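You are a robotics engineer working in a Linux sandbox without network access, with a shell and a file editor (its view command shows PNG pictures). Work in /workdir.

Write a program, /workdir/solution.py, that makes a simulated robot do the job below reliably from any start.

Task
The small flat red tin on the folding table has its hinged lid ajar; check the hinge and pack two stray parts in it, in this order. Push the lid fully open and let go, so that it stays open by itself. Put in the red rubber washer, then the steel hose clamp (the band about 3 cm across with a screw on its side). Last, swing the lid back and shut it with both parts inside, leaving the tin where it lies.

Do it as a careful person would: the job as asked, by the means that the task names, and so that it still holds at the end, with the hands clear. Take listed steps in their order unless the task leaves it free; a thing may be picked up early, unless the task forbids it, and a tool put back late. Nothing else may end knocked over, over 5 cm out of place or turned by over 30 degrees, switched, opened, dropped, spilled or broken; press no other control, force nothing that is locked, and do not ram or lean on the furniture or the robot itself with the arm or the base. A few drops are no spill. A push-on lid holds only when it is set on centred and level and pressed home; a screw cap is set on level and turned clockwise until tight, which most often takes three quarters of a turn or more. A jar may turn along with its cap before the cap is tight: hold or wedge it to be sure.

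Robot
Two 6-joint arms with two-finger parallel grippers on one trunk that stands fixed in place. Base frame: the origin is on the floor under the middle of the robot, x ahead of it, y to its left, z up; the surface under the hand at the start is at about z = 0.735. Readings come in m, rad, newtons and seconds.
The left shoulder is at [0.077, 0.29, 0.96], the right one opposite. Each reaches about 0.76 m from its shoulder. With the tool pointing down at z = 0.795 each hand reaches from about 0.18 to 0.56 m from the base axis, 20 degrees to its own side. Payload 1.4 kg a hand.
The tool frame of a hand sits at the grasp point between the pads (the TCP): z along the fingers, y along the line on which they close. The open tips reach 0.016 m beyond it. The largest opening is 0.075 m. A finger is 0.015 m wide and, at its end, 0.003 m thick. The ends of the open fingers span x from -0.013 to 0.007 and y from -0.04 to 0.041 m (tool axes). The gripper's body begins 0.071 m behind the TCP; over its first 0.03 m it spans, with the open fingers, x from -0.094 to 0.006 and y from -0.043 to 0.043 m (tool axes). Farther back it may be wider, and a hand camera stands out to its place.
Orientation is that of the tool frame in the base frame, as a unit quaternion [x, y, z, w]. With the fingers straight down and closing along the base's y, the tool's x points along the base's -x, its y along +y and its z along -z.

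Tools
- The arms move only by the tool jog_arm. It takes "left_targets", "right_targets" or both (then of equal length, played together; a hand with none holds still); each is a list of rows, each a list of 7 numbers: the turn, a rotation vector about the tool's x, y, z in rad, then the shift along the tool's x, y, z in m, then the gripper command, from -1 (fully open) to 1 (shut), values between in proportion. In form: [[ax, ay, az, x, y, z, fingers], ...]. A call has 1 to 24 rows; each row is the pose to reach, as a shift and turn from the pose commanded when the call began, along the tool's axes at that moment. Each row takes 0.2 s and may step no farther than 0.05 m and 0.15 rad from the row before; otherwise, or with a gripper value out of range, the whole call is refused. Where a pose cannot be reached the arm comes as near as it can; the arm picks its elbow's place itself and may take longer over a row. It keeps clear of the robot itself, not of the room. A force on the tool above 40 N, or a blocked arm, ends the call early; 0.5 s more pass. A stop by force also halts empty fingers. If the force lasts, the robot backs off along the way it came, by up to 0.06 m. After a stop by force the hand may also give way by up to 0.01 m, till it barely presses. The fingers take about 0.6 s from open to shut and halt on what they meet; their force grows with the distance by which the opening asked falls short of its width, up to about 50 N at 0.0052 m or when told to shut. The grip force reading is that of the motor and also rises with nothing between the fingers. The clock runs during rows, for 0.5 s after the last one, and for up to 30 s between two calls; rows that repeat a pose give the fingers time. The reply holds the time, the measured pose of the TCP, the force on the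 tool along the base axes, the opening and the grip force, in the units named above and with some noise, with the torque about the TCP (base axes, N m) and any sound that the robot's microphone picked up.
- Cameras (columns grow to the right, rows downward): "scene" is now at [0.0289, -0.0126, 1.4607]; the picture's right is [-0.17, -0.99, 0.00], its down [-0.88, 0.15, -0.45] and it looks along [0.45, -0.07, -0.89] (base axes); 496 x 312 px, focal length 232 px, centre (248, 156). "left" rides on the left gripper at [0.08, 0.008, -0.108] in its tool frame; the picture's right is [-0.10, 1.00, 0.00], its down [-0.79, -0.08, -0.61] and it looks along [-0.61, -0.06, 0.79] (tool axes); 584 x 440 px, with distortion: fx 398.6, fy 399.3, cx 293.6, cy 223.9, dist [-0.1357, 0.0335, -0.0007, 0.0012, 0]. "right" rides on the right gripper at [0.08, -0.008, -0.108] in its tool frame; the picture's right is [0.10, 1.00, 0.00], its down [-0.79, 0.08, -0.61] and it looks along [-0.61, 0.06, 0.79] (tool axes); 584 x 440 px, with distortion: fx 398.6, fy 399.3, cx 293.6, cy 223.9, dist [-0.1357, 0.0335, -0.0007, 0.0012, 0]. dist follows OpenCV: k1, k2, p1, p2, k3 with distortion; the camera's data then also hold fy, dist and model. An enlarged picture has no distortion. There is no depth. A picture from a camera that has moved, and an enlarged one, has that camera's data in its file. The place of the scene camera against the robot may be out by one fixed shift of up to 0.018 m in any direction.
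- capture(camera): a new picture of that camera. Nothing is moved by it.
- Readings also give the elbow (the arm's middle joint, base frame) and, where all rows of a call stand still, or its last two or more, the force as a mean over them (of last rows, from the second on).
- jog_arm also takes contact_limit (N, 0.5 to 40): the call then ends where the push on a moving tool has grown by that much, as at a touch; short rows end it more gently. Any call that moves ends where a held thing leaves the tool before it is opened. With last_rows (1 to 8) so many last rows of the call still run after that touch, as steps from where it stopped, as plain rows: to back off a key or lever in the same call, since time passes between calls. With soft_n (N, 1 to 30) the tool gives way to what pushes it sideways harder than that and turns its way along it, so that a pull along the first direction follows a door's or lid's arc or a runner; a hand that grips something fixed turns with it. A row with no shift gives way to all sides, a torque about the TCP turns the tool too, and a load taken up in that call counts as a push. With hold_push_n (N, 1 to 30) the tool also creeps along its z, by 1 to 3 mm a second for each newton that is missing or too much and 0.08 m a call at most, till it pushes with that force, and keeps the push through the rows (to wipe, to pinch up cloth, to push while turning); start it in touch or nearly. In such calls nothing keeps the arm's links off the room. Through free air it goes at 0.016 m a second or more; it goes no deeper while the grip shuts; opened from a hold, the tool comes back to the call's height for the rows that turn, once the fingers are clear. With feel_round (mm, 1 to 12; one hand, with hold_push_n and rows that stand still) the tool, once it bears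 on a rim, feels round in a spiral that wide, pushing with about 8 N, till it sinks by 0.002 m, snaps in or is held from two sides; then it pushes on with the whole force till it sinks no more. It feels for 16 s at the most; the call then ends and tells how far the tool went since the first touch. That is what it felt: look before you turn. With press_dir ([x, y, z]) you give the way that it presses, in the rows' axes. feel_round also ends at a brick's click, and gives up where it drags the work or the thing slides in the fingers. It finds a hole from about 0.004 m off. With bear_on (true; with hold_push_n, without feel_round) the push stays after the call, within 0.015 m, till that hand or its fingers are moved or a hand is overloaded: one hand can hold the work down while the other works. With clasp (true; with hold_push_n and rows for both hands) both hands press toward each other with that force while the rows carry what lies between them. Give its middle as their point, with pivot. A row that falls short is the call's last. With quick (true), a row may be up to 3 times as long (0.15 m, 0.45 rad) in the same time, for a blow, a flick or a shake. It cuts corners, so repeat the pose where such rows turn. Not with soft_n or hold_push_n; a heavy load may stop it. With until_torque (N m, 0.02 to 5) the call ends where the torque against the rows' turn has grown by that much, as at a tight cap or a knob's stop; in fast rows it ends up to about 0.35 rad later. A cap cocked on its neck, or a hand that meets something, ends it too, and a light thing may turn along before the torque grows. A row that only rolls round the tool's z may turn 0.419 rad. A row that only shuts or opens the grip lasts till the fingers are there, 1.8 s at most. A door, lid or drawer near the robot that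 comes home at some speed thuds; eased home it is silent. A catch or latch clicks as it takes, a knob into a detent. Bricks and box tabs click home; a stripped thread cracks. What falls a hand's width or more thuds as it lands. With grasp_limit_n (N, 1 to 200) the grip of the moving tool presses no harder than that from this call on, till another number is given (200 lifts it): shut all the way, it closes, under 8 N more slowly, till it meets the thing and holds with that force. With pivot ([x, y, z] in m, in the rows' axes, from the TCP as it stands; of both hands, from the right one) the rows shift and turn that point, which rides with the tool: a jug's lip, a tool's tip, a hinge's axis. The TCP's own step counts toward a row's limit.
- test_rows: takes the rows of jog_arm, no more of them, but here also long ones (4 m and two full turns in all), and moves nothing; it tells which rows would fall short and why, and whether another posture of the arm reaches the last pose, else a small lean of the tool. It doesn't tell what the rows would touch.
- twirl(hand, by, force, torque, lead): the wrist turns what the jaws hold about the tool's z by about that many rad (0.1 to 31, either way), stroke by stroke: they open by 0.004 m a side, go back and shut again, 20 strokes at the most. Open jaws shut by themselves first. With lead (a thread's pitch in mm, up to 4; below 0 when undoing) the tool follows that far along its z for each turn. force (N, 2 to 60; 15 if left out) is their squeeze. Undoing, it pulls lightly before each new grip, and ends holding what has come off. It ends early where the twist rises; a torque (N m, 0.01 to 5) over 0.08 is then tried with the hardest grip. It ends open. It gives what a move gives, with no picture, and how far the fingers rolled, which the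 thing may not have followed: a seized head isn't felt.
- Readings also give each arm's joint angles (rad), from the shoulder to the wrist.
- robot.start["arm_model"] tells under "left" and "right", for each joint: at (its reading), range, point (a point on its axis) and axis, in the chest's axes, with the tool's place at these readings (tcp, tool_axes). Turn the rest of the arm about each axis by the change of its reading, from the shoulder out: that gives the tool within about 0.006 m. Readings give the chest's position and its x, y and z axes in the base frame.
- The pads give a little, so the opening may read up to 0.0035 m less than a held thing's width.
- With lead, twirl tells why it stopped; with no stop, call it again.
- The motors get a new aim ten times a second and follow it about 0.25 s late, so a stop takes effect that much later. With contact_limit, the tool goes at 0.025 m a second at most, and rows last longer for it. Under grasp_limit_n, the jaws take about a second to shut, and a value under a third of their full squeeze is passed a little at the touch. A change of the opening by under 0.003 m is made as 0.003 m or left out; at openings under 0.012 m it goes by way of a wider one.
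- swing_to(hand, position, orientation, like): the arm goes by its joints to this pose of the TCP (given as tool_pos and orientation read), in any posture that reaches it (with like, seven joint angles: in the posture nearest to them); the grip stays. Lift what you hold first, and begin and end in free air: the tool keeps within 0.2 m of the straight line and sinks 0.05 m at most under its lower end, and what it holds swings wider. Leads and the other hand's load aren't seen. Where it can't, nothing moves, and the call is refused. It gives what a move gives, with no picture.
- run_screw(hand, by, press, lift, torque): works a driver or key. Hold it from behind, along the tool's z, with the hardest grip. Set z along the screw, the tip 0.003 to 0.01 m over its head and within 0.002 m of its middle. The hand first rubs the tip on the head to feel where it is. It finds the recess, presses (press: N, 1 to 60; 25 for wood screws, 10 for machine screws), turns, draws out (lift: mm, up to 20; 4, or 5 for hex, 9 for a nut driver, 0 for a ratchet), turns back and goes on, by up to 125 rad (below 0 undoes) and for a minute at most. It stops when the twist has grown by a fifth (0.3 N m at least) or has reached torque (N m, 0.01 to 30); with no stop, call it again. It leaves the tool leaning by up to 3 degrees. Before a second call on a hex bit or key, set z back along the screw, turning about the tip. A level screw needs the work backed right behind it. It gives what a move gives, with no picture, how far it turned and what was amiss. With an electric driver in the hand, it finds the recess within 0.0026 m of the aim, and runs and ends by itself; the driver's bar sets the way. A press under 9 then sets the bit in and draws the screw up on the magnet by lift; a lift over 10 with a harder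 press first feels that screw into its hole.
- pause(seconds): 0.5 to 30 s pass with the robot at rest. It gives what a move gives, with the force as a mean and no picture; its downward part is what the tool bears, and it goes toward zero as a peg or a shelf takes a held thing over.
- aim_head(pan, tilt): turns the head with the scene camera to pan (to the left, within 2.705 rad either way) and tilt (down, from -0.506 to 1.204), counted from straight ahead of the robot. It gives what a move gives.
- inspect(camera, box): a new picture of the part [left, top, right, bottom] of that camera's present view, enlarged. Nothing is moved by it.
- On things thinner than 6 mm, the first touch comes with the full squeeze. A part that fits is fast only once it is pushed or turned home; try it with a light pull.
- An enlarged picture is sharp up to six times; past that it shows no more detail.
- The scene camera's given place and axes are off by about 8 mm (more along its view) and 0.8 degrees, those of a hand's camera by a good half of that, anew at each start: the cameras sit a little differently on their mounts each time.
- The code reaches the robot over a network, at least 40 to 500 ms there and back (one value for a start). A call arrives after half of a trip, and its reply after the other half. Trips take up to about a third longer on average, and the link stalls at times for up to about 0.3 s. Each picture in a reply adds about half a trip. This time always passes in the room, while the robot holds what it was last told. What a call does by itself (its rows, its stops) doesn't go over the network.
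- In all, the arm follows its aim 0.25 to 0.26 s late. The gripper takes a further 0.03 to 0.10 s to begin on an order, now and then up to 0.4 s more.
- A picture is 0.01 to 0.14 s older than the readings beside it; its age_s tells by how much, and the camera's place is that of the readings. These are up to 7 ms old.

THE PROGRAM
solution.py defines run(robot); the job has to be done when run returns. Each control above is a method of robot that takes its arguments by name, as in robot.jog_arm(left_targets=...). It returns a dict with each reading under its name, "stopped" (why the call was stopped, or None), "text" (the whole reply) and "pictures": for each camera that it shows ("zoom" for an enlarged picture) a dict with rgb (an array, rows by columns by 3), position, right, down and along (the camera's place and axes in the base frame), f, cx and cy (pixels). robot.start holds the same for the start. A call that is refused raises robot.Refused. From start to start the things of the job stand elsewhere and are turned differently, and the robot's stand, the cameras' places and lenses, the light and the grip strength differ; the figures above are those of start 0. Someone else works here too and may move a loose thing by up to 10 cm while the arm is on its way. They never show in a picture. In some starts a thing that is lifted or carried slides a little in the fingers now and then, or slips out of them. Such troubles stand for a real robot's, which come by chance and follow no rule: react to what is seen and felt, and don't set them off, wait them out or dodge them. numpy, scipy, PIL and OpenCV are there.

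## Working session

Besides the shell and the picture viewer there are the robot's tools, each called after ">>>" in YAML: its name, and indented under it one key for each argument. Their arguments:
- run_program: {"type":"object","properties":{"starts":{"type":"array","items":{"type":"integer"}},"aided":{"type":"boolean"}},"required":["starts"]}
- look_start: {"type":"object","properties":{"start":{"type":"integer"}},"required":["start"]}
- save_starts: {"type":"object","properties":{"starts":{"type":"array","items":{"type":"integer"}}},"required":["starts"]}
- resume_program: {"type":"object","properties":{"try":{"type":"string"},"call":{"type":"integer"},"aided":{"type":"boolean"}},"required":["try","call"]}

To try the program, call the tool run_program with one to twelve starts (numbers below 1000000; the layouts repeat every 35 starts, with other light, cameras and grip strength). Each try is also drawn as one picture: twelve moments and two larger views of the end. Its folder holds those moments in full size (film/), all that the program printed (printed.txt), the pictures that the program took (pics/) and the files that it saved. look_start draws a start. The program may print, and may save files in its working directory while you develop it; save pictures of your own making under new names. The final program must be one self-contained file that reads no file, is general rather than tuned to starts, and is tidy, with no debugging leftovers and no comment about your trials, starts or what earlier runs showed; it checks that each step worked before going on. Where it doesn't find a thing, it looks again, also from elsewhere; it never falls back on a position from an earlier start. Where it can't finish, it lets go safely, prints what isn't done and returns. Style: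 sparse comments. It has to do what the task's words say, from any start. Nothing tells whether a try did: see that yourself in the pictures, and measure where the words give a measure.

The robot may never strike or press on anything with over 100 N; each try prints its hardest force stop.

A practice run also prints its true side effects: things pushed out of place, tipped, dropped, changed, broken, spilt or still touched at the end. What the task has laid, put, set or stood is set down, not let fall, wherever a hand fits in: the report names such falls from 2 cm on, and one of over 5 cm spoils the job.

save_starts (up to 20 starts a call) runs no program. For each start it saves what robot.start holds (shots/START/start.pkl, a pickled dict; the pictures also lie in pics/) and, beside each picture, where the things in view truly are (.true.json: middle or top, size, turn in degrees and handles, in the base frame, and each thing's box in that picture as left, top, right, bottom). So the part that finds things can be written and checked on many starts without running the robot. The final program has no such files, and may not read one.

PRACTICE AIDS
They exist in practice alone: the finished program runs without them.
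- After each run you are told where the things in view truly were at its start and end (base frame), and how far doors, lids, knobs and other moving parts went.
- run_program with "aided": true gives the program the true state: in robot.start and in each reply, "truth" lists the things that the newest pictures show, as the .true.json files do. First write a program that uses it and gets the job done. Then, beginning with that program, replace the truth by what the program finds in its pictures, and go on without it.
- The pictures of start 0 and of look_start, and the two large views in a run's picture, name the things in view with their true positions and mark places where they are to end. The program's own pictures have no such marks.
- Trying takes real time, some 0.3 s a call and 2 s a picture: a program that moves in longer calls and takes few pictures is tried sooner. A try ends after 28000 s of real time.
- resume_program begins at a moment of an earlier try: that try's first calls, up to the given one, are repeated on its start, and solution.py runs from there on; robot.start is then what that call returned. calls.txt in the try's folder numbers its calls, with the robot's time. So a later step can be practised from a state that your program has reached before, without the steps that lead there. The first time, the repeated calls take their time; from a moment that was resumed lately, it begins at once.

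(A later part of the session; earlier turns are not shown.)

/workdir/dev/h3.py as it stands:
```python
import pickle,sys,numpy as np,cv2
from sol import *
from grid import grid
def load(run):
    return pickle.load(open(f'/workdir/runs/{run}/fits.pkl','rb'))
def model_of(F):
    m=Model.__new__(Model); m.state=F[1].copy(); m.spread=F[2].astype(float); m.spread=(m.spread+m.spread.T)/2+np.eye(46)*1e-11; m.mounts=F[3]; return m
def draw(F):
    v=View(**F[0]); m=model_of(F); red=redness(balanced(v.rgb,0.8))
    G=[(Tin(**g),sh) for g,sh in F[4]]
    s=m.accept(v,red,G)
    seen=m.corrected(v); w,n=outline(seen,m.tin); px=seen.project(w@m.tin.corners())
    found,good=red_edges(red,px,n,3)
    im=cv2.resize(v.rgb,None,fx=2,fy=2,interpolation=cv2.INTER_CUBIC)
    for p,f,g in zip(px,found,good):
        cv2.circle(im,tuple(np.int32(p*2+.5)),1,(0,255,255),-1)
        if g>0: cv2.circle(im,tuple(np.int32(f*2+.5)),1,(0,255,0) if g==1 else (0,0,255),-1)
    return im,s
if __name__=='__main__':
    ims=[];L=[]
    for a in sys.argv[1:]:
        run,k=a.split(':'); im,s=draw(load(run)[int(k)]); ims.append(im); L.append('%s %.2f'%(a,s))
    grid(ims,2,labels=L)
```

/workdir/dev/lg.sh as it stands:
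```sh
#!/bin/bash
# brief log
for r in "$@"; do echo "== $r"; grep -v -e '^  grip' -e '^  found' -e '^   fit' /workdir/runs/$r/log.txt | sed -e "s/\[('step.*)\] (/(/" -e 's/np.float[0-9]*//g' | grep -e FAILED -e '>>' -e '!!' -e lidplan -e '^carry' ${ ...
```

>>> run_program:
  starts: [176,168,154,182,183,184,185,186,187,188,199,201]
  aided: true

```text
start 176: the program ran to its end; ended at 332 s after 167 calls; force stops 0; side effects: none; picture: runs/036_start176/film.png
truly, at the start (base frame, m): red tin lid middle [0.354, 0.059, 0.781], turned to 44.7 degrees (shut 0.0, open 130.0); new washer middle [0.337, 0.216, 0.738], turned 34.0 degrees; hose clamp tin middle [0.355, 0.047, 0.744], turned 6.0 degrees; hose clamp middle [0.385, 0.238, 0.739], turned 29.0 degrees; rubber eraser block middle [0.365, -0.116, 0.747], turned -10.0 degrees; rubber stopper middle [0.363, -0.149, 0.746], turned 0.0 degrees; square key middle [0.386, -0.134, 0.742], turned -101.0 degrees; dark nut middle [0.398, -0.133, 0.741], turned 0.0 degrees; flux brush middle [0.427, -0.095, 0.741], turned 3.0 degrees; steel coupler middle [0.402, -0.152, 0.744], turned 0.0 degrees; brass slug middle [0.414, -0.135, 0.741], turned 0.0 degrees; carpenter pencil middle [0.429, -0.125, 0.741], turned -18.0 degrees; flapper chain middle [0.465, 0.138, 0.738], turned -90.0 degrees; toilet flapper middle [0.538, 0.14, 0.754], turned -23.0 degrees; bagged supply tube middle [0.546, 0.309, 0.745], turned -2.0 degrees; yellow pencil middle [0.512, -0.091, 0.744], turned -177.0 degrees
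truly, at the end (base frame, m): red tin lid middle [0.356, 0.048, 0.755], turned to -0.0 degrees (shut 0.0, open 130.0); new washer middle [0.33, 0.047, 0.742], turned -5.0 degrees; hose clamp tin middle [0.356, 0.048, 0.744], turned 6.0 degrees; hose clamp middle [0.379, 0.048, 0.743], turned -34.0 degrees; left tool box latch middle [0.307, -0.435, 0.924], turned to 84.0 degrees (shut 0.0, open 100.0); screw packet middle [0.419, -0.404, 0.825], turned 4.0 degrees; parts dish middle [0.422, -0.415, 0.83], turned 1.0 degrees; cotter pin middle [0.439, -0.43, 0.822], turned 13.0 degrees; bagged brass nuts middle [0.428, -0.472, 0.825], turned 1.0 degrees; torch tip box middle [0.423, -0.407, 0.778], turned 0.0 degrees; green cap middle [0.374, -0.269, 0.744], turned 0.0 degrees; bagged slip washers middle [0.422, -0.531, 0.826], turned 6.0 degrees; rivet sachet middle [0.537, -0.425, 0.845], turned -98.0 degrees; putty tub lid middle [0.538, -0.421, 0.841], turned 0.0 degrees; pocket screwdriver middle [0.433, -0.257, 0.744], turned -4.0 degrees; sealant can cap middle [0.53, -0.527, 0.908], turned 0.0 degrees
truly, parts that move: red tin lid turns from 0 (shut) to 130 (open) degrees: 44.7 at the start, -0 to 130 on the way, -0 at the end; left tool box latch turns from 0 (shut) to 100 (open) degrees: 84 at the start, 84 to 84 on the way, 84 at the end; large roller wheel turns from 0 (shut) to 360 (open) degrees: 0.7 at the start, 0.7 to 0.7 on the way, 0.7 at the end
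Done: both parts are in the tin and its lid is shut.
t 331 cpu 60 calls 168

start 168: the program ran to its end; ended at 370 s after 185 calls; force stops 0; side effects: none; picture: runs/036_start168/film.png
truly, at the start (base frame, m): red tin lid middle [0.374, 0.038, 0.781], turned to 44.7 degrees (shut 0.0, open 130.0); hose clamp tin middle [0.362, 0.038, 0.744], turned -90.0 degrees; hose clamp middle [0.327, 0.145, 0.739], turned 91.0 degrees; rubber eraser block middle [0.415, -0.166, 0.747], turned -10.0 degrees; square key middle [0.436, -0.184, 0.742], turned -101.0 degrees; flapper chain middle [0.515, 0.088, 0.738], turned -90.0 degrees; dark nut middle [0.448, -0.183, 0.741], turned 0.0 degrees; brass slug middle [0.464, -0.185, 0.741], turned 0.0 degrees; carpenter pencil middle [0.479, -0.175, 0.741], turned -18.0 degrees; bagged supply tube middle [0.596, 0.259, 0.745], turned -2.0 degrees; toilet flapper middle [0.588, 0.09, 0.754], turned -23.0 degrees; green cap middle [0.424, -0.319, 0.744], turned 0.0 degrees; pocket screwdriver middle [0.483, -0.307, 0.744], turned -4.0 degrees; large roller wheel middle [0.603, 0.044, 0.747], turned to 0.7 degrees (shut 0.0, open 360.0); steel ferrule middle [0.495, -0.296, 0.742], turned 0.0 degrees; amber screwdriver middle [0.549, -0.154, 0.751], turned -179.0 degrees
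truly, at the end (base frame, m): red tin lid middle [0.362, 0.038, 0.755], turned to -0.0 degrees (shut 0.0, open 130.0); new washer middle [0.352, 0.06, 0.742], turned -120.0 degrees; hose clamp tin middle [0.362, 0.038, 0.744], turned -89.0 degrees; hose clamp middle [0.364, 0.015, 0.743], turned 53.0 degrees; left tool box latch middle [0.357, -0.485, 0.924], turned to 84.0 degrees (shut 0.0, open 100.0); parts dish middle [0.472, -0.465, 0.83], turned 1.0 degrees; green cap middle [0.424, -0.319, 0.744], turned 0.0 degrees; cotter pin middle [0.489, -0.48, 0.822], turned 13.0 degrees; pocket screwdriver middle [0.483, -0.307, 0.744], turned -4.0 degrees; bagged brass nuts middle [0.478, -0.522, 0.825], turned 1.0 degrees; rubber stopper middle [0.413, -0.199, 0.746], turned 0.0 degrees; steel ferrule middle [0.495, -0.296, 0.742], turned 0.0 degrees; steel spacer middle [0.497, -0.325, 0.741], turned 0.0 degrees; rubber eraser block middle [0.415, -0.166, 0.747], turned -10.0 degrees; steel coupler middle [0.452, -0.202, 0.744], turned 0.0 degrees; square key middle [0.436, -0.184, 0.742], turned -101.0 degrees
truly, parts that move: red tin lid turns from 0 (shut) to 130 (open) degrees: 44.7 at the start, -0 to 130 on the way, -0 at the end; large roller wheel turns from 0 (shut) to 360 (open) degrees: 0.7 at the start, 0.7 to 0.7 on the way, 0.7 at the end; left tool box latch turns from 0 (shut) to 100 (open) degrees: 84 at the start, 84 to 84 on the way, 84 at the end
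Backing off: the washer is not where it was
Done: both parts are in the tin and its lid is shut.
t 370 cpu 66 calls 186

start 154: the program ran to its end; ended at 325 s after 162 calls; force stops 0; side effects: none; picture: runs/036_start154/film.png
truly, at the start (base frame, m): red tin lid middle [0.405, -0.061, 0.781], turned to 44.7 degrees (shut 0.0, open 130.0); new washer middle [0.31, 0.055, 0.738], turned 172.0 degrees; hose clamp tin middle [0.401, -0.05, 0.744], turned -161.0 degrees; hose clamp middle [0.431, 0.043, 0.739], turned -54.0 degrees; rubber stopper middle [0.363, -0.199, 0.746], turned 0.0 degrees; steel coupler middle [0.402, -0.202, 0.744], turned 0.0 degrees; rubber eraser block middle [0.365, -0.166, 0.747], turned -10.0 degrees; square key middle [0.386, -0.184, 0.742], turned -101.0 degrees; large socket middle [0.449, -0.201, 0.748], turned 0.0 degrees; dark nut middle [0.398, -0.183, 0.741], turned 0.0 degrees; brass slug middle [0.414, -0.185, 0.741], turned 0.0 degrees; rubber washer middle [0.43, -0.2, 0.74], turned 0.0 degrees; pocket screwdriver middle [0.433, -0.307, 0.744], turned -4.0 degrees; carpenter pencil middle [0.429, -0.175, 0.741], turned -18.0 degrees; green cap middle [0.374, -0.319, 0.744], turned 0.0 degrees; steel ferrule middle [0.445, -0.296, 0.742], turned 0.0 degrees
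truly, at the end (base frame, m): red tin lid middle [0.402, -0.051, 0.755], turned to -0.0 degrees (shut 0.0, open 130.0); new washer middle [0.38, -0.062, 0.742], turned 153.0 degrees; hose clamp tin middle [0.402, -0.051, 0.744], turned -161.0 degrees; left tool box latch middle [0.307, -0.485, 0.924], turned to 84.0 degrees (shut 0.0, open 100.0); screw packet middle [0.419, -0.454, 0.825], turned 4.0 degrees; parts dish middle [0.422, -0.465, 0.83], turned 1.0 degrees; cotter pin middle [0.439, -0.48, 0.822], turned 13.0 degrees; green cap middle [0.373, -0.319, 0.744], turned 0.0 degrees; bagged brass nuts middle [0.428, -0.522, 0.825], turned 1.0 degrees; pocket screwdriver middle [0.433, -0.307, 0.744], turned -4.0 degrees; rubber stopper middle [0.363, -0.199, 0.746], turned 0.0 degrees; steel spacer middle [0.447, -0.325, 0.741], turned 0.0 degrees; steel ferrule middle [0.445, -0.296, 0.742], turned 0.0 degrees; steel coupler middle [0.402, -0.202, 0.744], turned 0.0 degrees; rivet sachet middle [0.537, -0.475, 0.845], turned -98.0 degrees; putty tub lid middle [0.538, -0.471, 0.841], turned 0.0 degrees
truly, parts that move: red tin lid turns from 0 (shut) to 130 (open) degrees: 44.7 at the start, -0 to 130 on the way, -0 at the end; left tool box latch turns from 0 (shut) to 100 (open) degrees: 84 at the start, 84 to 84 on the way, 84 at the end; large roller wheel turns from 0 (shut) to 360 (open) degrees: 0.7 at the start, 0.7 to 0.7 on the way, 0.7 at the end
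Done: both parts are in the tin and its lid is shut.
t 324 cpu 59 calls 163

start 182: the program ran to its end; ended at 336 s after 174 calls; force stops 0; side effects: none; picture: runs/036_start182/film.png
truly, at the start (base frame, m): red tin lid middle [0.359, -0.032, 0.781], turned to 44.7 degrees (shut 0.0, open 130.0); new washer middle [0.458, 0.085, 0.738], turned 49.0 degrees; hose clamp tin middle [0.349, -0.026, 0.744], turned -120.0 degrees; hose clamp middle [0.463, 0.131, 0.739], turned -36.0 degrees; rubber eraser block middle [0.415, -0.166, 0.747], turned -10.0 degrees; rubber stopper middle [0.413, -0.199, 0.746], turned 0.0 degrees; square key middle [0.436, -0.184, 0.742], turned -101.0 degrees; dark nut middle [0.448, -0.183, 0.741], turned 0.0 degrees; steel coupler middle [0.452, -0.202, 0.744], turned 0.0 degrees; brass slug middle [0.464, -0.185, 0.741], turned 0.0 degrees; flux brush middle [0.477, -0.145, 0.741], turned 3.0 degrees; carpenter pencil middle [0.479, -0.175, 0.741], turned -18.0 degrees; rubber washer middle [0.48, -0.2, 0.74], turned 0.0 degrees; large socket middle [0.499, -0.201, 0.748], turned 0.0 degrees; green cap middle [0.424, -0.319, 0.744], turned 0.0 degrees; flapper chain middle [0.515, 0.088, 0.738], turned -90.0 degrees
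truly, at the end (base frame, m): red tin lid middle [0.349, -0.027, 0.755], turned to -0.0 degrees (shut 0.0, open 130.0); new washer middle [0.353, -0.002, 0.742], turned 50.0 degrees; hose clamp tin middle [0.349, -0.027, 0.744], turned -119.0 degrees; hose clamp middle [0.339, -0.049, 0.743], turned -52.0 degrees; left tool box latch middle [0.357, -0.485, 0.924], turned to 84.0 degrees (shut 0.0, open 100.0); parts dish middle [0.472, -0.465, 0.83], turned 1.0 degrees; green cap middle [0.424, -0.319, 0.744], turned 0.0 degrees; pocket screwdriver middle [0.483, -0.307, 0.744], turned -4.0 degrees; bagged brass nuts middle [0.478, -0.522, 0.825], turned 1.0 degrees; rubber stopper middle [0.413, -0.199, 0.746], turned 0.0 degrees; rubber eraser block middle [0.415, -0.166, 0.747], turned -10.0 degrees; steel ferrule middle [0.495, -0.296, 0.742], turned 0.0 degrees; steel coupler middle [0.452, -0.202, 0.744], turned 0.0 degrees; steel spacer middle [0.497, -0.325, 0.741], turned 0.0 degrees; square key middle [0.436, -0.184, 0.742], turned -101.0 degrees; dark nut middle [0.448, -0.183, 0.741], turned 0.0 degrees
truly, parts that move: red tin lid turns from 0 (shut) to 130 (open) degrees: 44.7 at the start, -0 to 130 on the way, -0 at the end; left tool box latch turns from 0 (shut) to 100 (open) degrees: 84 at the start, 84 to 84 on the way, 84 at the end; large roller wheel turns from 0 (shut) to 360 (open) degrees: 0.7 at the start, 0.7 to 0.7 on the way, 0.7 at the end
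Backing off: the washer is not where it was
Done: both parts are in the tin and its lid is shut.
t 336 cpu 67 calls 175

start 183: the program ran to its end; ended at 339 s after 168 calls; force stops 0; side effects: none; picture: runs/036_start183/film.png
truly, at the start (base frame, m): red tin lid middle [0.446, -0.047, 0.781], turned to 44.7 degrees (shut 0.0, open 130.0); new washer middle [0.314, 0.222, 0.738], turned 16.0 degrees; hose clamp tin middle [0.447, -0.059, 0.744], turned 5.0 degrees; hose clamp middle [0.454, 0.121, 0.739], turned 66.0 degrees; rubber eraser block middle [0.415, -0.166, 0.747], turned -10.0 degrees; rubber stopper middle [0.413, -0.199, 0.746], turned 0.0 degrees; square key middle [0.436, -0.184, 0.742], turned -101.0 degrees; dark nut middle [0.448, -0.183, 0.741], turned 0.0 degrees; steel coupler middle [0.452, -0.202, 0.744], turned 0.0 degrees; brass slug middle [0.464, -0.185, 0.741], turned 0.0 degrees; flux brush middle [0.477, -0.145, 0.741], turned 3.0 degrees; carpenter pencil middle [0.479, -0.175, 0.741], turned -18.0 degrees; rubber washer middle [0.48, -0.2, 0.74], turned 0.0 degrees; large socket middle [0.499, -0.201, 0.748], turned 0.0 degrees; green cap middle [0.424, -0.319, 0.744], turned 0.0 degrees; pocket screwdriver middle [0.483, -0.307, 0.744], turned -4.0 degrees
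truly, at the end (base frame, m): red tin lid middle [0.449, -0.057, 0.755], turned to -0.0 degrees (shut 0.0, open 130.0); new washer middle [0.426, -0.071, 0.742], turned -14.0 degrees; hose clamp tin middle [0.449, -0.057, 0.744], turned 5.0 degrees; hose clamp middle [0.474, -0.051, 0.743], turned 85.0 degrees; left tool box latch middle [0.357, -0.485, 0.924], turned to 84.0 degrees (shut 0.0, open 100.0); parts dish middle [0.472, -0.465, 0.83], turned 1.0 degrees; green cap middle [0.424, -0.319, 0.744], turned 0.0 degrees; bagged brass nuts middle [0.478, -0.522, 0.825], turned 1.0 degrees; pocket screwdriver middle [0.483, -0.307, 0.744], turned -4.0 degrees; rubber stopper middle [0.413, -0.199, 0.746], turned 0.0 degrees; steel spacer middle [0.497, -0.325, 0.741], turned 0.0 degrees; steel ferrule middle [0.495, -0.296, 0.742], turned 0.0 degrees; steel coupler middle [0.452, -0.202, 0.744], turned 0.0 degrees; rubber eraser block middle [0.415, -0.166, 0.747], turned -10.0 degrees; square key middle [0.436, -0.184, 0.742], turned -101.0 degrees; dark nut middle [0.448, -0.183, 0.741], turned 0.0 degrees
truly, parts that move: red tin lid turns from 0 (shut) to 130 (open) degrees: 44.7 at the start, -0 to 130 on the way, -0 at the end; left tool box latch turns from 0 (shut) to 100 (open) degrees: 84 at the start, 84 to 84 on the way, 84 at the end; large roller wheel turns from 0 (shut) to 360 (open) degrees: 0.7 at the start, 0.7 to 0.7 on the way, 0.7 at the end
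Done: both parts are in the tin and its lid is shut.
t 338 cpu 58 calls 169

start 184: the program ran to its end; ended at 409 s after 184 calls; force stops 0; side effects: none; picture: runs/036_start184/film.png
truly, at the start (base frame, m): red tin lid middle [0.462, -0.022, 0.781], turned to 44.7 degrees (shut 0.0, open 130.0); new washer middle [0.397, 0.109, 0.738], turned 175.0 degrees; hose clamp tin middle [0.458, -0.033, 0.744], turned -19.0 degrees; hose clamp middle [0.314, 0.132, 0.739], turned -39.0 degrees; flapper chain middle [0.515, 0.088, 0.738], turned -90.0 degrees; toilet flapper middle [0.588, 0.09, 0.754], turned -23.0 degrees; rubber eraser block middle [0.415, -0.166, 0.747], turned -10.0 degrees; bagged supply tube middle [0.596, 0.259, 0.745], turned -2.0 degrees; rubber stopper middle [0.413, -0.199, 0.746], turned 0.0 degrees; large roller wheel middle [0.603, 0.044, 0.747], turned to 0.7 degrees (shut 0.0, open 360.0); square key middle [0.436, -0.184, 0.742], turned -101.0 degrees; dark nut middle [0.448, -0.183, 0.741], turned 0.0 degrees; steel coupler middle [0.452, -0.202, 0.744], turned 0.0 degrees; brass slug middle [0.464, -0.185, 0.741], turned 0.0 degrees; flux brush middle [0.477, -0.145, 0.741], turned 3.0 degrees; carpenter pencil middle [0.479, -0.175, 0.741], turned -18.0 degrees
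truly, at the end (base frame, m): red tin lid middle [0.459, -0.032, 0.755], turned to -0.0 degrees (shut 0.0, open 130.0); new washer middle [0.436, -0.023, 0.742], turned 139.0 degrees; hose clamp tin middle [0.459, -0.032, 0.744], turned -19.0 degrees; hose clamp middle [0.479, -0.053, 0.743], turned -101.0 degrees; left tool box latch middle [0.357, -0.485, 0.924], turned to 84.0 degrees (shut 0.0, open 100.0); parts dish middle [0.472, -0.465, 0.83], turned 1.0 degrees; green cap middle [0.424, -0.319, 0.744], turned 0.0 degrees; bagged brass nuts middle [0.478, -0.522, 0.825], turned 1.0 degrees; pocket screwdriver middle [0.483, -0.307, 0.744], turned -4.0 degrees; rubber stopper middle [0.413, -0.199, 0.746], turned 0.0 degrees; steel spacer middle [0.497, -0.325, 0.741], turned 0.0 degrees; steel ferrule middle [0.495, -0.296, 0.742], turned 0.0 degrees; rubber eraser block middle [0.415, -0.166, 0.747], turned -10.0 degrees; steel coupler middle [0.452, -0.202, 0.744], turned 0.0 degrees; square key middle [0.436, -0.184, 0.742], turned -101.0 degrees; dark nut middle [0.448, -0.183, 0.741], turned 0.0 degrees
truly, parts that move: red tin lid turns from 0 (shut) to 130 (open) degrees: 44.7 at the start, -0 to 130 on the way, -0 at the end; large roller wheel turns from 0 (shut) to 360 (open) degrees: 0.7 at the start, 0.7 to 0.7 on the way, 0.7 at the end; left tool box latch turns from 0 (shut) to 100 (open) degrees: 84 at the start, 84 to 84 on the way, 84 at the end
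Backing off: the washer is not where it was
Done: both parts are in the tin and its lid is shut.
t 408 cpu 65 calls 185

start 185: the program ran to its end; ended at 338 s after 167 calls; force stops 0; side effects: none; picture: runs/036_start185/film.png
truly, at the start (base frame, m): red tin lid middle [0.338, -0.044, 0.781], turned to 44.7 degrees (shut 0.0, open 130.0); new washer middle [0.295, 0.074, 0.738], turned -18.0 degrees; hose clamp tin middle [0.331, -0.035, 0.744], turned -142.0 degrees; hose clamp middle [0.368, 0.133, 0.739], turned -64.0 degrees; rubber eraser block middle [0.365, -0.166, 0.747], turned -10.0 degrees; rubber stopper middle [0.363, -0.199, 0.746], turned 0.0 degrees; square key middle [0.386, -0.184, 0.742], turned -101.0 degrees; dark nut middle [0.398, -0.183, 0.741], turned 0.0 degrees; flux brush middle [0.427, -0.145, 0.741], turned 3.0 degrees; steel coupler middle [0.402, -0.202, 0.744], turned 0.0 degrees; brass slug middle [0.414, -0.185, 0.741], turned 0.0 degrees; carpenter pencil middle [0.429, -0.175, 0.741], turned -18.0 degrees; rubber washer middle [0.43, -0.2, 0.74], turned 0.0 degrees; large socket middle [0.449, -0.201, 0.748], turned 0.0 degrees; yellow pencil middle [0.512, -0.141, 0.744], turned -177.0 degrees; green cap middle [0.374, -0.319, 0.744], turned 0.0 degrees
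truly, at the end (base frame, m): red tin lid middle [0.33, -0.037, 0.755], turned to -0.0 degrees (shut 0.0, open 130.0); new washer middle [0.351, -0.022, 0.742], turned -29.0 degrees; hose clamp tin middle [0.33, -0.037, 0.744], turned -142.0 degrees; hose clamp middle [0.307, -0.047, 0.743], turned -55.0 degrees; left tool box latch middle [0.307, -0.484, 0.924], turned to 84.0 degrees (shut 0.0, open 100.0); screw packet middle [0.419, -0.454, 0.825], turned 4.0 degrees; parts dish middle [0.422, -0.465, 0.83], turned 1.0 degrees; cotter pin middle [0.439, -0.48, 0.822], turned 13.0 degrees; green cap middle [0.374, -0.319, 0.744], turned 0.0 degrees; bagged brass nuts middle [0.428, -0.522, 0.825], turned 1.0 degrees; pocket screwdriver middle [0.433, -0.307, 0.744], turned -4.0 degrees; rubber stopper middle [0.363, -0.199, 0.746], turned 0.0 degrees; steel spacer middle [0.447, -0.325, 0.741], turned 0.0 degrees; steel ferrule middle [0.445, -0.296, 0.742], turned 0.0 degrees; rivet sachet middle [0.537, -0.475, 0.845], turned -98.0 degrees; steel coupler middle [0.402, -0.202, 0.744], turned 0.0 degrees
truly, parts that move: red tin lid turns from 0 (shut) to 130 (open) degrees: 44.7 at the start, -0 to 130 on the way, -0 at the end; left tool box latch turns from 0 (shut) to 100 (open) degrees: 84 at the start, 84 to 84 on the way, 84 at the end; large roller wheel turns from 0 (shut) to 360 (open) degrees: 0.7 at the start, 0.7 to 0.7 on the way, 0.7 at the end
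Done: both parts are in the tin and its lid is shut.
t 337 cpu 61 calls 168

start 186: the program ran to its end; ended at 404 s after 163 calls; force stops 0; side effects: none; picture: runs/036_start186/film.png
truly, at the start (base frame, m): red tin lid middle [0.375, 0.031, 0.781], turned to 44.6 degrees (shut 0.0, open 130.0); new washer middle [0.316, 0.156, 0.738], turned 169.0 degrees; hose clamp tin middle [0.367, 0.023, 0.744], turned -46.0 degrees; hose clamp middle [0.34, 0.211, 0.739], turned 131.0 degrees; rubber eraser block middle [0.415, -0.116, 0.747], turned -10.0 degrees; rubber stopper middle [0.413, -0.149, 0.746], turned 0.0 degrees; square key middle [0.436, -0.134, 0.742], turned -101.0 degrees; dark nut middle [0.448, -0.133, 0.741], turned 0.0 degrees; steel coupler middle [0.452, -0.152, 0.744], turned 0.0 degrees; brass slug middle [0.464, -0.135, 0.741], turned 0.0 degrees; flux brush middle [0.477, -0.095, 0.741], turned 3.0 degrees; carpenter pencil middle [0.479, -0.125, 0.741], turned -18.0 degrees; rubber washer middle [0.48, -0.15, 0.74], turned 0.0 degrees; large socket middle [0.499, -0.151, 0.748], turned 0.0 degrees; green cap middle [0.424, -0.269, 0.744], turned 0.0 degrees; pocket screwdriver middle [0.483, -0.257, 0.744], turned -4.0 degrees
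truly, at the end (base frame, m): red tin lid middle [0.368, 0.024, 0.755], turned to -0.0 degrees (shut 0.0, open 130.0); new washer middle [0.353, 0.042, 0.742], turned 158.0 degrees; hose clamp tin middle [0.368, 0.024, 0.744], turned -47.0 degrees; hose clamp middle [0.385, 0.01, 0.743], turned 81.0 degrees; left tool box latch middle [0.357, -0.435, 0.924], turned to 84.0 degrees (shut 0.0, open 100.0); parts dish middle [0.472, -0.415, 0.83], turned 1.0 degrees; bagged brass nuts middle [0.478, -0.472, 0.825], turned 1.0 degrees; green cap middle [0.424, -0.269, 0.744], turned 0.0 degrees; bagged slip washers middle [0.472, -0.531, 0.826], turned 6.0 degrees; pocket screwdriver middle [0.483, -0.257, 0.744], turned -4.0 degrees; fittings box middle [0.47, -0.5, 0.775], turned 0.0 degrees; rivet sachet middle [0.587, -0.425, 0.845], turned -98.0 degrees; steel spacer middle [0.497, -0.275, 0.741], turned 0.0 degrees; putty tub lid middle [0.588, -0.421, 0.841], turned 0.0 degrees; rubber stopper middle [0.413, -0.149, 0.746], turned 0.0 degrees; steel ferrule middle [0.495, -0.246, 0.742], turned 0.0 degrees
truly, parts that move: red tin lid turns from 0 (shut) to 130 (open) degrees: 44.6 at the start, -0 to 130 on the way, -0 at the end; left tool box latch turns from 0 (shut) to 100 (open) degrees: 84 at the start, 84 to 84 on the way, 84 at the end; large roller wheel turns from 0 (shut) to 360 (open) degrees: 0.7 at the start, 0.7 to 0.7 on the way, 0.7 at the end
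Done: both parts are in the tin and its lid is shut.
t 403 cpu 60 calls 164

start 187: the program ran to its end; ended at 441 s after 206 calls; force stops 0; side effects: none; picture: runs/036_start187/film.png
truly, at the start (base frame, m): red tin lid middle [0.426, -0.123, 0.781], turned to 45.0 degrees (shut 0.0, open 130.0); new washer middle [0.435, -0.049, 0.738], turned -51.0 degrees; hose clamp tin middle [0.425, -0.134, 0.744], turned -5.0 degrees; hose clamp middle [0.355, 0.125, 0.739], turned 138.0 degrees; rubber eraser block middle [0.415, -0.216, 0.747], turned -10.0 degrees; rubber stopper middle [0.413, -0.249, 0.746], turned 0.0 degrees; square key middle [0.436, -0.234, 0.742], turned -101.0 degrees; dark nut middle [0.448, -0.233, 0.741], turned 0.0 degrees; steel coupler middle [0.452, -0.252, 0.744], turned 0.0 degrees; brass slug middle [0.464, -0.235, 0.741], turned 0.0 degrees; flux brush middle [0.477, -0.195, 0.741], turned 3.0 degrees; carpenter pencil middle [0.479, -0.225, 0.741], turned -18.0 degrees; rubber washer middle [0.48, -0.25, 0.74], turned 0.0 degrees; large socket middle [0.499, -0.251, 0.748], turned 0.0 degrees; green cap middle [0.424, -0.369, 0.744], turned 0.0 degrees; flapper chain middle [0.515, 0.038, 0.738], turned -90.0 degrees
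truly, at the end (base frame, m): red tin lid middle [0.426, -0.134, 0.755], turned to -0.0 degrees (shut 0.0, open 130.0); new washer middle [0.401, -0.139, 0.742], turned -63.0 degrees; hose clamp tin middle [0.426, -0.134, 0.744], turned -5.0 degrees; hose clamp middle [0.447, -0.135, 0.743], turned 88.0 degrees; left tool box latch middle [0.357, -0.535, 0.924], turned to 84.0 degrees (shut 0.0, open 100.0); green cap middle [0.424, -0.369, 0.744], turned 0.0 degrees; rubber stopper middle [0.413, -0.249, 0.746], turned 0.0 degrees; parts dish middle [0.472, -0.515, 0.83], turned 1.0 degrees; rubber eraser block middle [0.415, -0.216, 0.747], turned -10.0 degrees; pocket screwdriver middle [0.483, -0.357, 0.744], turned -4.0 degrees; steel coupler middle [0.452, -0.252, 0.744], turned 0.0 degrees; square key middle [0.436, -0.234, 0.742], turned -101.0 degrees; dark nut middle [0.448, -0.233, 0.741], turned 0.0 degrees; brass slug middle [0.464, -0.235, 0.741], turned 0.0 degrees; steel ferrule middle [0.495, -0.346, 0.742], turned 0.0 degrees; rubber washer middle [0.48, -0.25, 0.74], turned 0.0 degrees
truly, parts that move: red tin lid turns from 0 (shut) to 130 (open) degrees: 45 at the start, -0 to 130 on the way, -0 at the end; left tool box latch turns from 0 (shut) to 100 (open) degrees: 84 at the start, 84 to 84 on the way, 84 at the end; large roller wheel turns from 0 (shut) to 360 (open) degrees: 0.7 at the start, 0.7 to 0.7 on the way, 0.7 at the end
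Done: both parts are in the tin and its lid is shut.
t 440 cpu 89 calls 207

start 188: the program ran to its end; ended at 365 s after 179 calls; force stops 0; side effects: none; picture: runs/036_start188/film.png
truly, at the start (base frame, m): red tin lid middle [0.366, -0.024, 0.781], turned to 44.7 degrees (shut 0.0, open 130.0); new washer middle [0.311, 0.155, 0.738], turned 109.0 degrees; hose clamp tin middle [0.369, -0.035, 0.744], turned 15.0 degrees; hose clamp middle [0.374, 0.194, 0.739], turned -71.0 degrees; rubber eraser block middle [0.365, -0.166, 0.747], turned -10.0 degrees; rubber stopper middle [0.363, -0.199, 0.746], turned 0.0 degrees; square key middle [0.386, -0.184, 0.742], turned -101.0 degrees; flux brush middle [0.427, -0.145, 0.741], turned 3.0 degrees; dark nut middle [0.398, -0.183, 0.741], turned 0.0 degrees; brass slug middle [0.414, -0.185, 0.741], turned 0.0 degrees; steel coupler middle [0.402, -0.202, 0.744], turned 0.0 degrees; carpenter pencil middle [0.429, -0.175, 0.741], turned -18.0 degrees; rubber washer middle [0.43, -0.2, 0.74], turned 0.0 degrees; large socket middle [0.449, -0.201, 0.748], turned 0.0 degrees; yellow pencil middle [0.512, -0.141, 0.744], turned -177.0 degrees; flapper chain middle [0.465, 0.088, 0.738], turned -90.0 degrees
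truly, at the end (base frame, m): red tin lid middle [0.368, -0.031, 0.755], turned to -0.0 degrees (shut 0.0, open 130.0); new washer middle [0.344, -0.035, 0.742], turned 78.0 degrees; hose clamp tin middle [0.368, -0.031, 0.744], turned 12.0 degrees; hose clamp middle [0.39, -0.029, 0.743], turned -101.0 degrees; left tool box latch middle [0.307, -0.484, 0.924], turned to 84.0 degrees (shut 0.0, open 100.0); screw packet middle [0.419, -0.454, 0.825], turned 4.0 degrees; parts dish middle [0.422, -0.465, 0.83], turned 1.0 degrees; cotter pin middle [0.439, -0.48, 0.822], turned 13.0 degrees; bright nut middle [0.362, -0.339, 0.741], turned 0.0 degrees; green cap middle [0.374, -0.319, 0.744], turned 0.0 degrees; bagged brass nuts middle [0.428, -0.522, 0.825], turned 1.0 degrees; pocket screwdriver middle [0.433, -0.307, 0.744], turned -4.0 degrees; rubber stopper middle [0.363, -0.199, 0.746], turned 0.0 degrees; steel spacer middle [0.447, -0.325, 0.741], turned 0.0 degrees; steel ferrule middle [0.445, -0.296, 0.742], turned 0.0 degrees; steel coupler middle [0.402, -0.202, 0.744], turned 0.0 degrees
truly, parts that move: red tin lid turns from 0 (shut) to 130 (open) degrees: 44.7 at the start, -0 to 130 on the way, -0 at the end; left tool box latch turns from 0 (shut) to 100 (open) degrees: 84 at the start, 84 to 84 on the way, 84 at the end; large roller wheel turns from 0 (shut) to 360 (open) degrees: 0.7 at the start, 0.7 to 0.7 on the way, 0.7 at the end
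Backing off: the washer is not where it was
Done: both parts are in the tin and its lid is shut.
t 364 cpu 66 calls 180

start 199: the program ran to its end; ended at 395 s after 193 calls; force stops 0; side effects: none; picture: runs/036_start199/film.png
truly, at the start (base frame, m): red tin lid middle [0.376, -0.022, 0.781], turned to 45.0 degrees (shut 0.0, open 130.0); new washer middle [0.29, 0.217, 0.738], turned 129.0 degrees; hose clamp tin middle [0.375, -0.034, 0.744], turned -5.0 degrees; hose clamp middle [0.452, 0.222, 0.739], turned 3.0 degrees; flapper chain middle [0.465, 0.138, 0.738], turned -90.0 degrees; toilet flapper middle [0.538, 0.14, 0.754], turned -23.0 degrees; rubber eraser block middle [0.365, -0.116, 0.747], turned -10.0 degrees; rubber stopper middle [0.363, -0.149, 0.746], turned 0.0 degrees; large roller wheel middle [0.553, 0.094, 0.747], turned to 0.7 degrees (shut 0.0, open 360.0); square key middle [0.386, -0.134, 0.742], turned -101.0 degrees; bagged supply tube middle [0.545, 0.309, 0.745], turned -2.0 degrees; dark nut middle [0.398, -0.133, 0.741], turned 0.0 degrees; steel coupler middle [0.402, -0.152, 0.744], turned 0.0 degrees; brass slug middle [0.414, -0.135, 0.741], turned 0.0 degrees; flux brush middle [0.427, -0.095, 0.741], turned 3.0 degrees; carpenter pencil middle [0.429, -0.125, 0.741], turned -18.0 degrees
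truly, at the end (base frame, m): red tin lid middle [0.375, -0.034, 0.755], turned to -0.0 degrees (shut 0.0, open 130.0); hose clamp tin middle [0.375, -0.034, 0.744], turned -4.0 degrees; left tool box latch middle [0.307, -0.434, 0.924], turned to 84.0 degrees (shut 0.0, open 100.0); screw packet middle [0.419, -0.404, 0.825], turned 4.0 degrees; parts dish middle [0.422, -0.415, 0.83], turned 1.0 degrees; cotter pin middle [0.439, -0.43, 0.822], turned 13.0 degrees; bagged brass nuts middle [0.428, -0.472, 0.825], turned 1.0 degrees; torch tip box middle [0.423, -0.407, 0.778], turned 0.0 degrees; green cap middle [0.374, -0.269, 0.744], turned 0.0 degrees; bagged slip washers middle [0.422, -0.531, 0.826], turned 6.0 degrees; rivet sachet middle [0.537, -0.425, 0.845], turned -98.0 degrees; putty tub lid middle [0.538, -0.421, 0.841], turned 0.0 degrees; pocket screwdriver middle [0.433, -0.257, 0.744], turned -4.0 degrees; sealant can cap middle [0.53, -0.526, 0.908], turned 0.0 degrees; fittings box middle [0.42, -0.5, 0.775], turned 0.0 degrees; steel spacer middle [0.447, -0.275, 0.741], turned 0.0 degrees
truly, parts that move: red tin lid turns from 0 (shut) to 130 (open) degrees: 45 at the start, -0 to 130 on the way, -0 at the end; large roller wheel turns from 0 (shut) to 360 (open) degrees: 0.7 at the start, 0.7 to 0.7 on the way, 0.7 at the end; left tool box latch turns from 0 (shut) to 100 (open) degrees: 84 at the start, 84 to 84 on the way, 84 at the end
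Backing off: the tin has moved
Done: both parts are in the tin and its lid is shut.
t 394 cpu 97 calls 194

start 201: the program ran to its end; ended at 383 s after 178 calls; force stops 0; side effects: none; picture: runs/036_start201/film.png
truly, at the start (base frame, m): red tin lid middle [0.376, -0.122, 0.781], turned to 45.0 degrees (shut 0.0, open 130.0); new washer middle [0.355, 0.113, 0.738], turned -166.0 degrees; hose clamp tin middle [0.375, -0.134, 0.744], turned -5.0 degrees; hose clamp middle [0.295, -0.002, 0.739], turned 109.0 degrees; rubber stopper middle [0.363, -0.249, 0.746], turned 0.0 degrees; rubber eraser block middle [0.365, -0.216, 0.747], turned -10.0 degrees; steel coupler middle [0.402, -0.252, 0.744], turned 0.0 degrees; square key middle [0.386, -0.234, 0.742], turned -101.0 degrees; flapper chain middle [0.465, 0.038, 0.738], turned -90.0 degrees; dark nut middle [0.398, -0.233, 0.741], turned 0.0 degrees; brass slug middle [0.414, -0.235, 0.741], turned 0.0 degrees; left tool box latch middle [0.307, -0.534, 0.924], turned to 84.0 degrees (shut 0.0, open 100.0); large socket middle [0.449, -0.251, 0.748], turned 0.0 degrees; rubber washer middle [0.43, -0.25, 0.74], turned 0.0 degrees; carpenter pencil middle [0.429, -0.225, 0.741], turned -18.0 degrees; green cap middle [0.374, -0.369, 0.744], turned 0.0 degrees
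truly, at the end (base frame, m): red tin lid middle [0.376, -0.131, 0.755], turned to -0.0 degrees (shut 0.0, open 130.0); hose clamp tin middle [0.376, -0.131, 0.744], turned -3.0 degrees; left tool box latch middle [0.307, -0.534, 0.924], turned to 84.0 degrees (shut 0.0, open 100.0); screw packet middle [0.419, -0.504, 0.825], turned 4.0 degrees; green cap middle [0.374, -0.369, 0.744], turned 0.0 degrees; parts dish middle [0.422, -0.515, 0.83], turned 1.0 degrees; bright nut middle [0.362, -0.389, 0.741], turned 0.0 degrees; rubber stopper middle [0.363, -0.249, 0.746], turned 0.0 degrees; pocket screwdriver middle [0.433, -0.357, 0.744], turned -4.0 degrees; steel coupler middle [0.402, -0.252, 0.744], turned 0.0 degrees; cotter pin middle [0.439, -0.53, 0.822], turned 13.0 degrees; rubber eraser block middle [0.365, -0.216, 0.747], turned -10.0 degrees; square key middle [0.386, -0.234, 0.742], turned -101.0 degrees; steel ferrule middle [0.445, -0.346, 0.742], turned 0.0 degrees; dark nut middle [0.398, -0.233, 0.741], turned 0.0 degrees; steel spacer middle [0.447, -0.375, 0.741], turned 0.0 degrees
truly, parts that move: red tin lid turns from 0 (shut) to 130 (open) degrees: 45 at the start, -0 to 130 on the way, -0 at the end; left tool box latch turns from 0 (shut) to 100 (open) degrees: 84 at the start, 84 to 84 on the way, 84 at the end; large roller wheel turns from 0 (shut) to 360 (open) degrees: 0.7 at the start, 0.7 to 0.7 on the way, 0.7 at the end
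Done: both parts are in the tin and its lid is shut.
t 381 cpu 92 calls 179
```

```bash
cd /workdir/dev; ./lg.sh $(cd ../runs; ls -d 036*) | grep -v -e thud -e '^carry' -e lidplan; for r in 176 168 154 182 183 184 185 186 187 188 199 201; do grep '^check' ../runs/036_start$r/log.txt | tail -1 | sed 's/.*TRUE//'; done; grep -v '^  grip' ../runs/036_start199/log.txt | sed -n 15,45p | cut -c1-200; python t28.py 036
```

```text
== 036_start154
== 036_start168
FAILED 86 Failed('the washer is not where it was') (0.3620 0.0380 yaw -88.9 lid 130.0) n [-110   93    3] t0 h [-108  -33    4] t0
== 036_start176
== 036_start182
FAILED 73 Failed('the washer is not where it was') (0.3490 -0.0270 yaw -119.4 lid 130.0) n [-148  -21    3] t0 h [-194   22    4] t0
== 036_start183
  >> tin moved [2.  1.  0.6] call 135 ['g', 'press', 'follow', 'follow', 'jog']
== 036_start184
FAILED 75 Failed('the washer is not where it was') (0.4580 -0.0320 yaw -19.3 lid 130.0) n [-86 186   3] t0 h [-190  107    4] t0
== 036_start185
== 036_start186
== 036_start187
== 036_start188
  >> tin moved [-1.   3.  -2.4] call 55 ['swing_lid', 'push_lid', 'follow', 'follow', 'jog']
FAILED 73 Failed('the washer is not where it was') (0.3680 -0.0320 yaw 12.1 lid 130.0) n [-27 273   3] t0 h [ 53 220   4] t0
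== 036_start199
FAILED 85 Failed('the tin has moved') (0.3760 -0.0340 yaw -4.0 lid 130.0) n [-107  245    3] t0 h [ 58 261   4] t0
== 036_start201
  >> tin moved [0.  2.  1.7] call 56 ['swing_lid', 'push_lid', 'follow', 'follow', 'jog']
 (0.3560 0.0480 yaw 5.8 lid -0.0) n [-26   2   7] t0 h [23 -2  8] t0
 (0.3620 0.0380 yaw -88.9 lid -0.0) n [-22 -10   7] t0 h [23  2  8] t0
 (0.4020 -0.0510 yaw -161.4 lid -0.0) n [24  3  7] t0 h [-23  -9   8] t0
 (0.3490 -0.0270 yaw -119.4 lid -0.0) n [-24  -9   7] t0 h [24  2  8] t0
 (0.4490 -0.0570 yaw 5.7 lid -0.0) n [-24 -12   7] t0 h [25  3  8] t0
 (0.4590 -0.0320 yaw -19.3 lid -0.0) n [-25   1   7] t0 h [ 26 -13   8] t0
 (0.3300 -0.0370 yaw -141.9 lid -0.0) n [-26   1   7] t0 h [24 -6  8] t0
 (0.3680 0.0240 yaw -47.4 lid -0.0) n [-23   1   7] t0 h [22  3  8] t0
 (0.4260 -0.1340 yaw -5.1 lid -0.0) n [-24  -7   7] t0 h [21  1  8] t0
 (0.3680 -0.0310 yaw 12.1 lid -0.0) n [-24   1   7] t0 h [22 -3  8] t0
 (0.3750 -0.0340 yaw -4.0 lid -0.0) n [24  1  7] t0 h [-20   6   8] t0
 (0.3760 -0.1310 yaw -3.4 lid -0.0) n [-25   3   7] t0 h [24  6  8] t0
   fit scene [0.98, 0.98] (0.3797 -0.0369 yaw -5.1 lid 44.3)
check t=61 call 30 (0.3797 -0.0369 yaw -5.1 lid 44.3) TRUE (0.3750 -0.0340 yaw -5.1 lid 45.0) n [-107  242    3] t0 h [ 54 262   4] t0
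   fit scene [0.98, 0.98] (0.3797 -0.0367 yaw -5.1 lid 44.3)
check t=61 call 31 (0.3797 -0.0367 yaw -5.1 lid 44.3) TRUE (0.3750 -0.0340 yaw -5.1 lid 45.0) n [-107  242    3] t0 h [ 54 262   4] t0
  found washer  [(0.65, 0.78, (-107, 241))] rival [(0.15, 0.28, (128, 48)), (0.14, 0.27, (128, 48))]
  found hose clamp  [(0.66, 0.66, (50, 261))] rival [(0.54, 0.54, (-110, 240)), (0.45, 0.5, (227, 164))]
lidplan 44->130 c7.8 P r [13  0] lean49@ -67 x@-162 H l [-62 -30] lean38@ 121 x@  24
   fit left [1.0] (0.3816 -0.0366 yaw -5.2 lid 44.1)
  press left 4.5 [ 1.2  0.5 -1.1] (0.3750 -0.0350 yaw -5.1 lid 44.9) n [-107  243    3] t0 h [ 54 263   4] t0
   fit right [0.52] (0.3816 -0.0366 yaw -5.2 lid 44.1)
   fit scene [1.0] (0.3807 -0.0368 yaw -4.8 lid 44.4)
   fit scene [0.99, 0.99] (0.3782 -0.0359 yaw -3.8 lid 129.5)
check t=152 call 62 (0.3782 -0.0359 yaw -3.8 lid 129.5) TRUE (0.3760 -0.0340 yaw -4.0 lid 130.0) n [-103  244    3] t0 h [ 58 261   4] t0
   fit scene [0.99, 0.99] (0.3779 -0.0358 yaw -3.8 lid 129.5)
check t=152 call 63 (0.3779 -0.0358 yaw -3.8 lid 129.5) TRUE (0.3760 -0.0340 yaw -4.0 lid 130.0) n [-103  244    3] t0 h [ 58 261   4] t0
  found washer  [(0.76, 0.77, (-101, 244))] rival [(0.15, 0.36, (56, -28)), (0.14, 0.35, (56, -28))]
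  found hose clamp  [(0.76, 0.64, (57, 260))] rival [(0.47, 0.55, (-103, 243)), (0.42, 0.42, (77, 178))]
carry washer c1.0 left z [ 0.12 -0.32 -0.94] y [0.94 0.34 0.  ] [ 1. -0.  0.] to [-24.   2.   4.]
  close look washer [(np.float32(0.92), [1.0, 4.5])]
   fit left [0.81, 0.81] (0.3815 -0.0419 yaw -2.8 lid 130.0)
  press left 1.6 [-0.1  1.3  1.5] (0.3760 -0.0340 yaw -4.0 lid 130.0) n [-103  244    3] t0 h [ 58 261   4] t0
   fit left [0.64, 0.64] (0.3801 -0.0309 yaw -4.1 lid 125.6)
FAILED 85 Failed('the tin has moved') [('step', 1434), ('pack', 1381), ('carry', 1360), ('confirm_tin', 1184)] (0.3760 -0.0340 yaw -4.0 lid 130.0) n [-107  245    3] t0 h [ 58 261   4] t0
   fit scene [0.99, 0.99] (0.3787 -0.0348 yaw -3.7 lid 129.6)
check t=201 call 89 (0.3787 -0.0348 yaw -3.7 lid 129.6) TRUE (0.3760 -0.0340 yaw -4.0 lid 130.0) n [-107  245    3] t0 h [ 58 261   4] t0
  found washer  [(0.79, 0.8, (-105, 244))] rival [(0.14, 0.35, (54, -30)), (0.13, 0.34, (55, -29))]
  found hose clamp  [(0.69, 0.57, (56, 258))] rival [(0.45, 0.53, (-108, 242)), (0.4, 0.53, (228, 157))]
carry washer c1.2 left z [-0.12 -0.32 -0.94] y [ 0.94 -0.34  0.  ] [ 0.98 -0.17  0.  ] to [24.  2.  4.]
  close look washer [(np.float32(0.92), [2.0, 4.5])]
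   fit left [1.0, 1.0] (0.3805 -0.0335 yaw -4.2 lid 130.0)
  press left 1.6 [-0.1  1.3  1.3] (0.3760 -0.0340 yaw -4.0 lid 130.0) n [-107  245    3] t0 h [ 58 261   4] t0
036_start154 45->130: path 10.6 tip 14.0 corner 25.0 | 130->55: path 12.0 tip 12.7 corner 29.2
036_start168 44->130: path 9.3 tip 13.4 corner 25.2 | 129->55: path 10.1 tip 12.9 corner 14.8
036_start176 44->130: path 9.5 tip 10.2 corner 30.3 | 130->55: path 11.9 tip 13.2 corner 23.2
036_start182 44->130: path 8.2 tip 15.4 corner 37.2 | 130->55: path 11.7 tip 15.4 corner 30.8
036_start183 44->130: path 9.4 tip 10.5 corner 41.4 | 130->55: path 11.9 tip 13.3 corner 27.9
036_start184 45->130: path 8.1 tip 12.1 corner 40.9 | 129->55: path 11.9 tip 13.1 corner 32.4
036_start185 45->130: path 9.1 tip 15.4 corner 35.7 | 130->55: path 11.7 tip 14.2 corner 34.3
036_start186 44->130: path 10.1 tip 12.8 corner 26.8 | 129->55: path 11.9 tip 12.8 corner 31.4
036_start187 44->130: path 9.0 tip 14.8 corner 11.0 | 130->55: path 11.9 tip 13.8 corner 21.4
036_start188 44->130: path 10.6 tip 14.5 corner 35.4 | 129->55: path 11.6 tip 13.6 corner 23.7
036_start199 44->130: path 10.1 tip 18.9 corner 12.2 | 130->55: path 12.0 tip 12.3 corner 21.0
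036_start201 45->130: path 9.3 tip 19.4 corner 11.4 | 130->55: path 11.9 tip 13.0 corner 33.4
```

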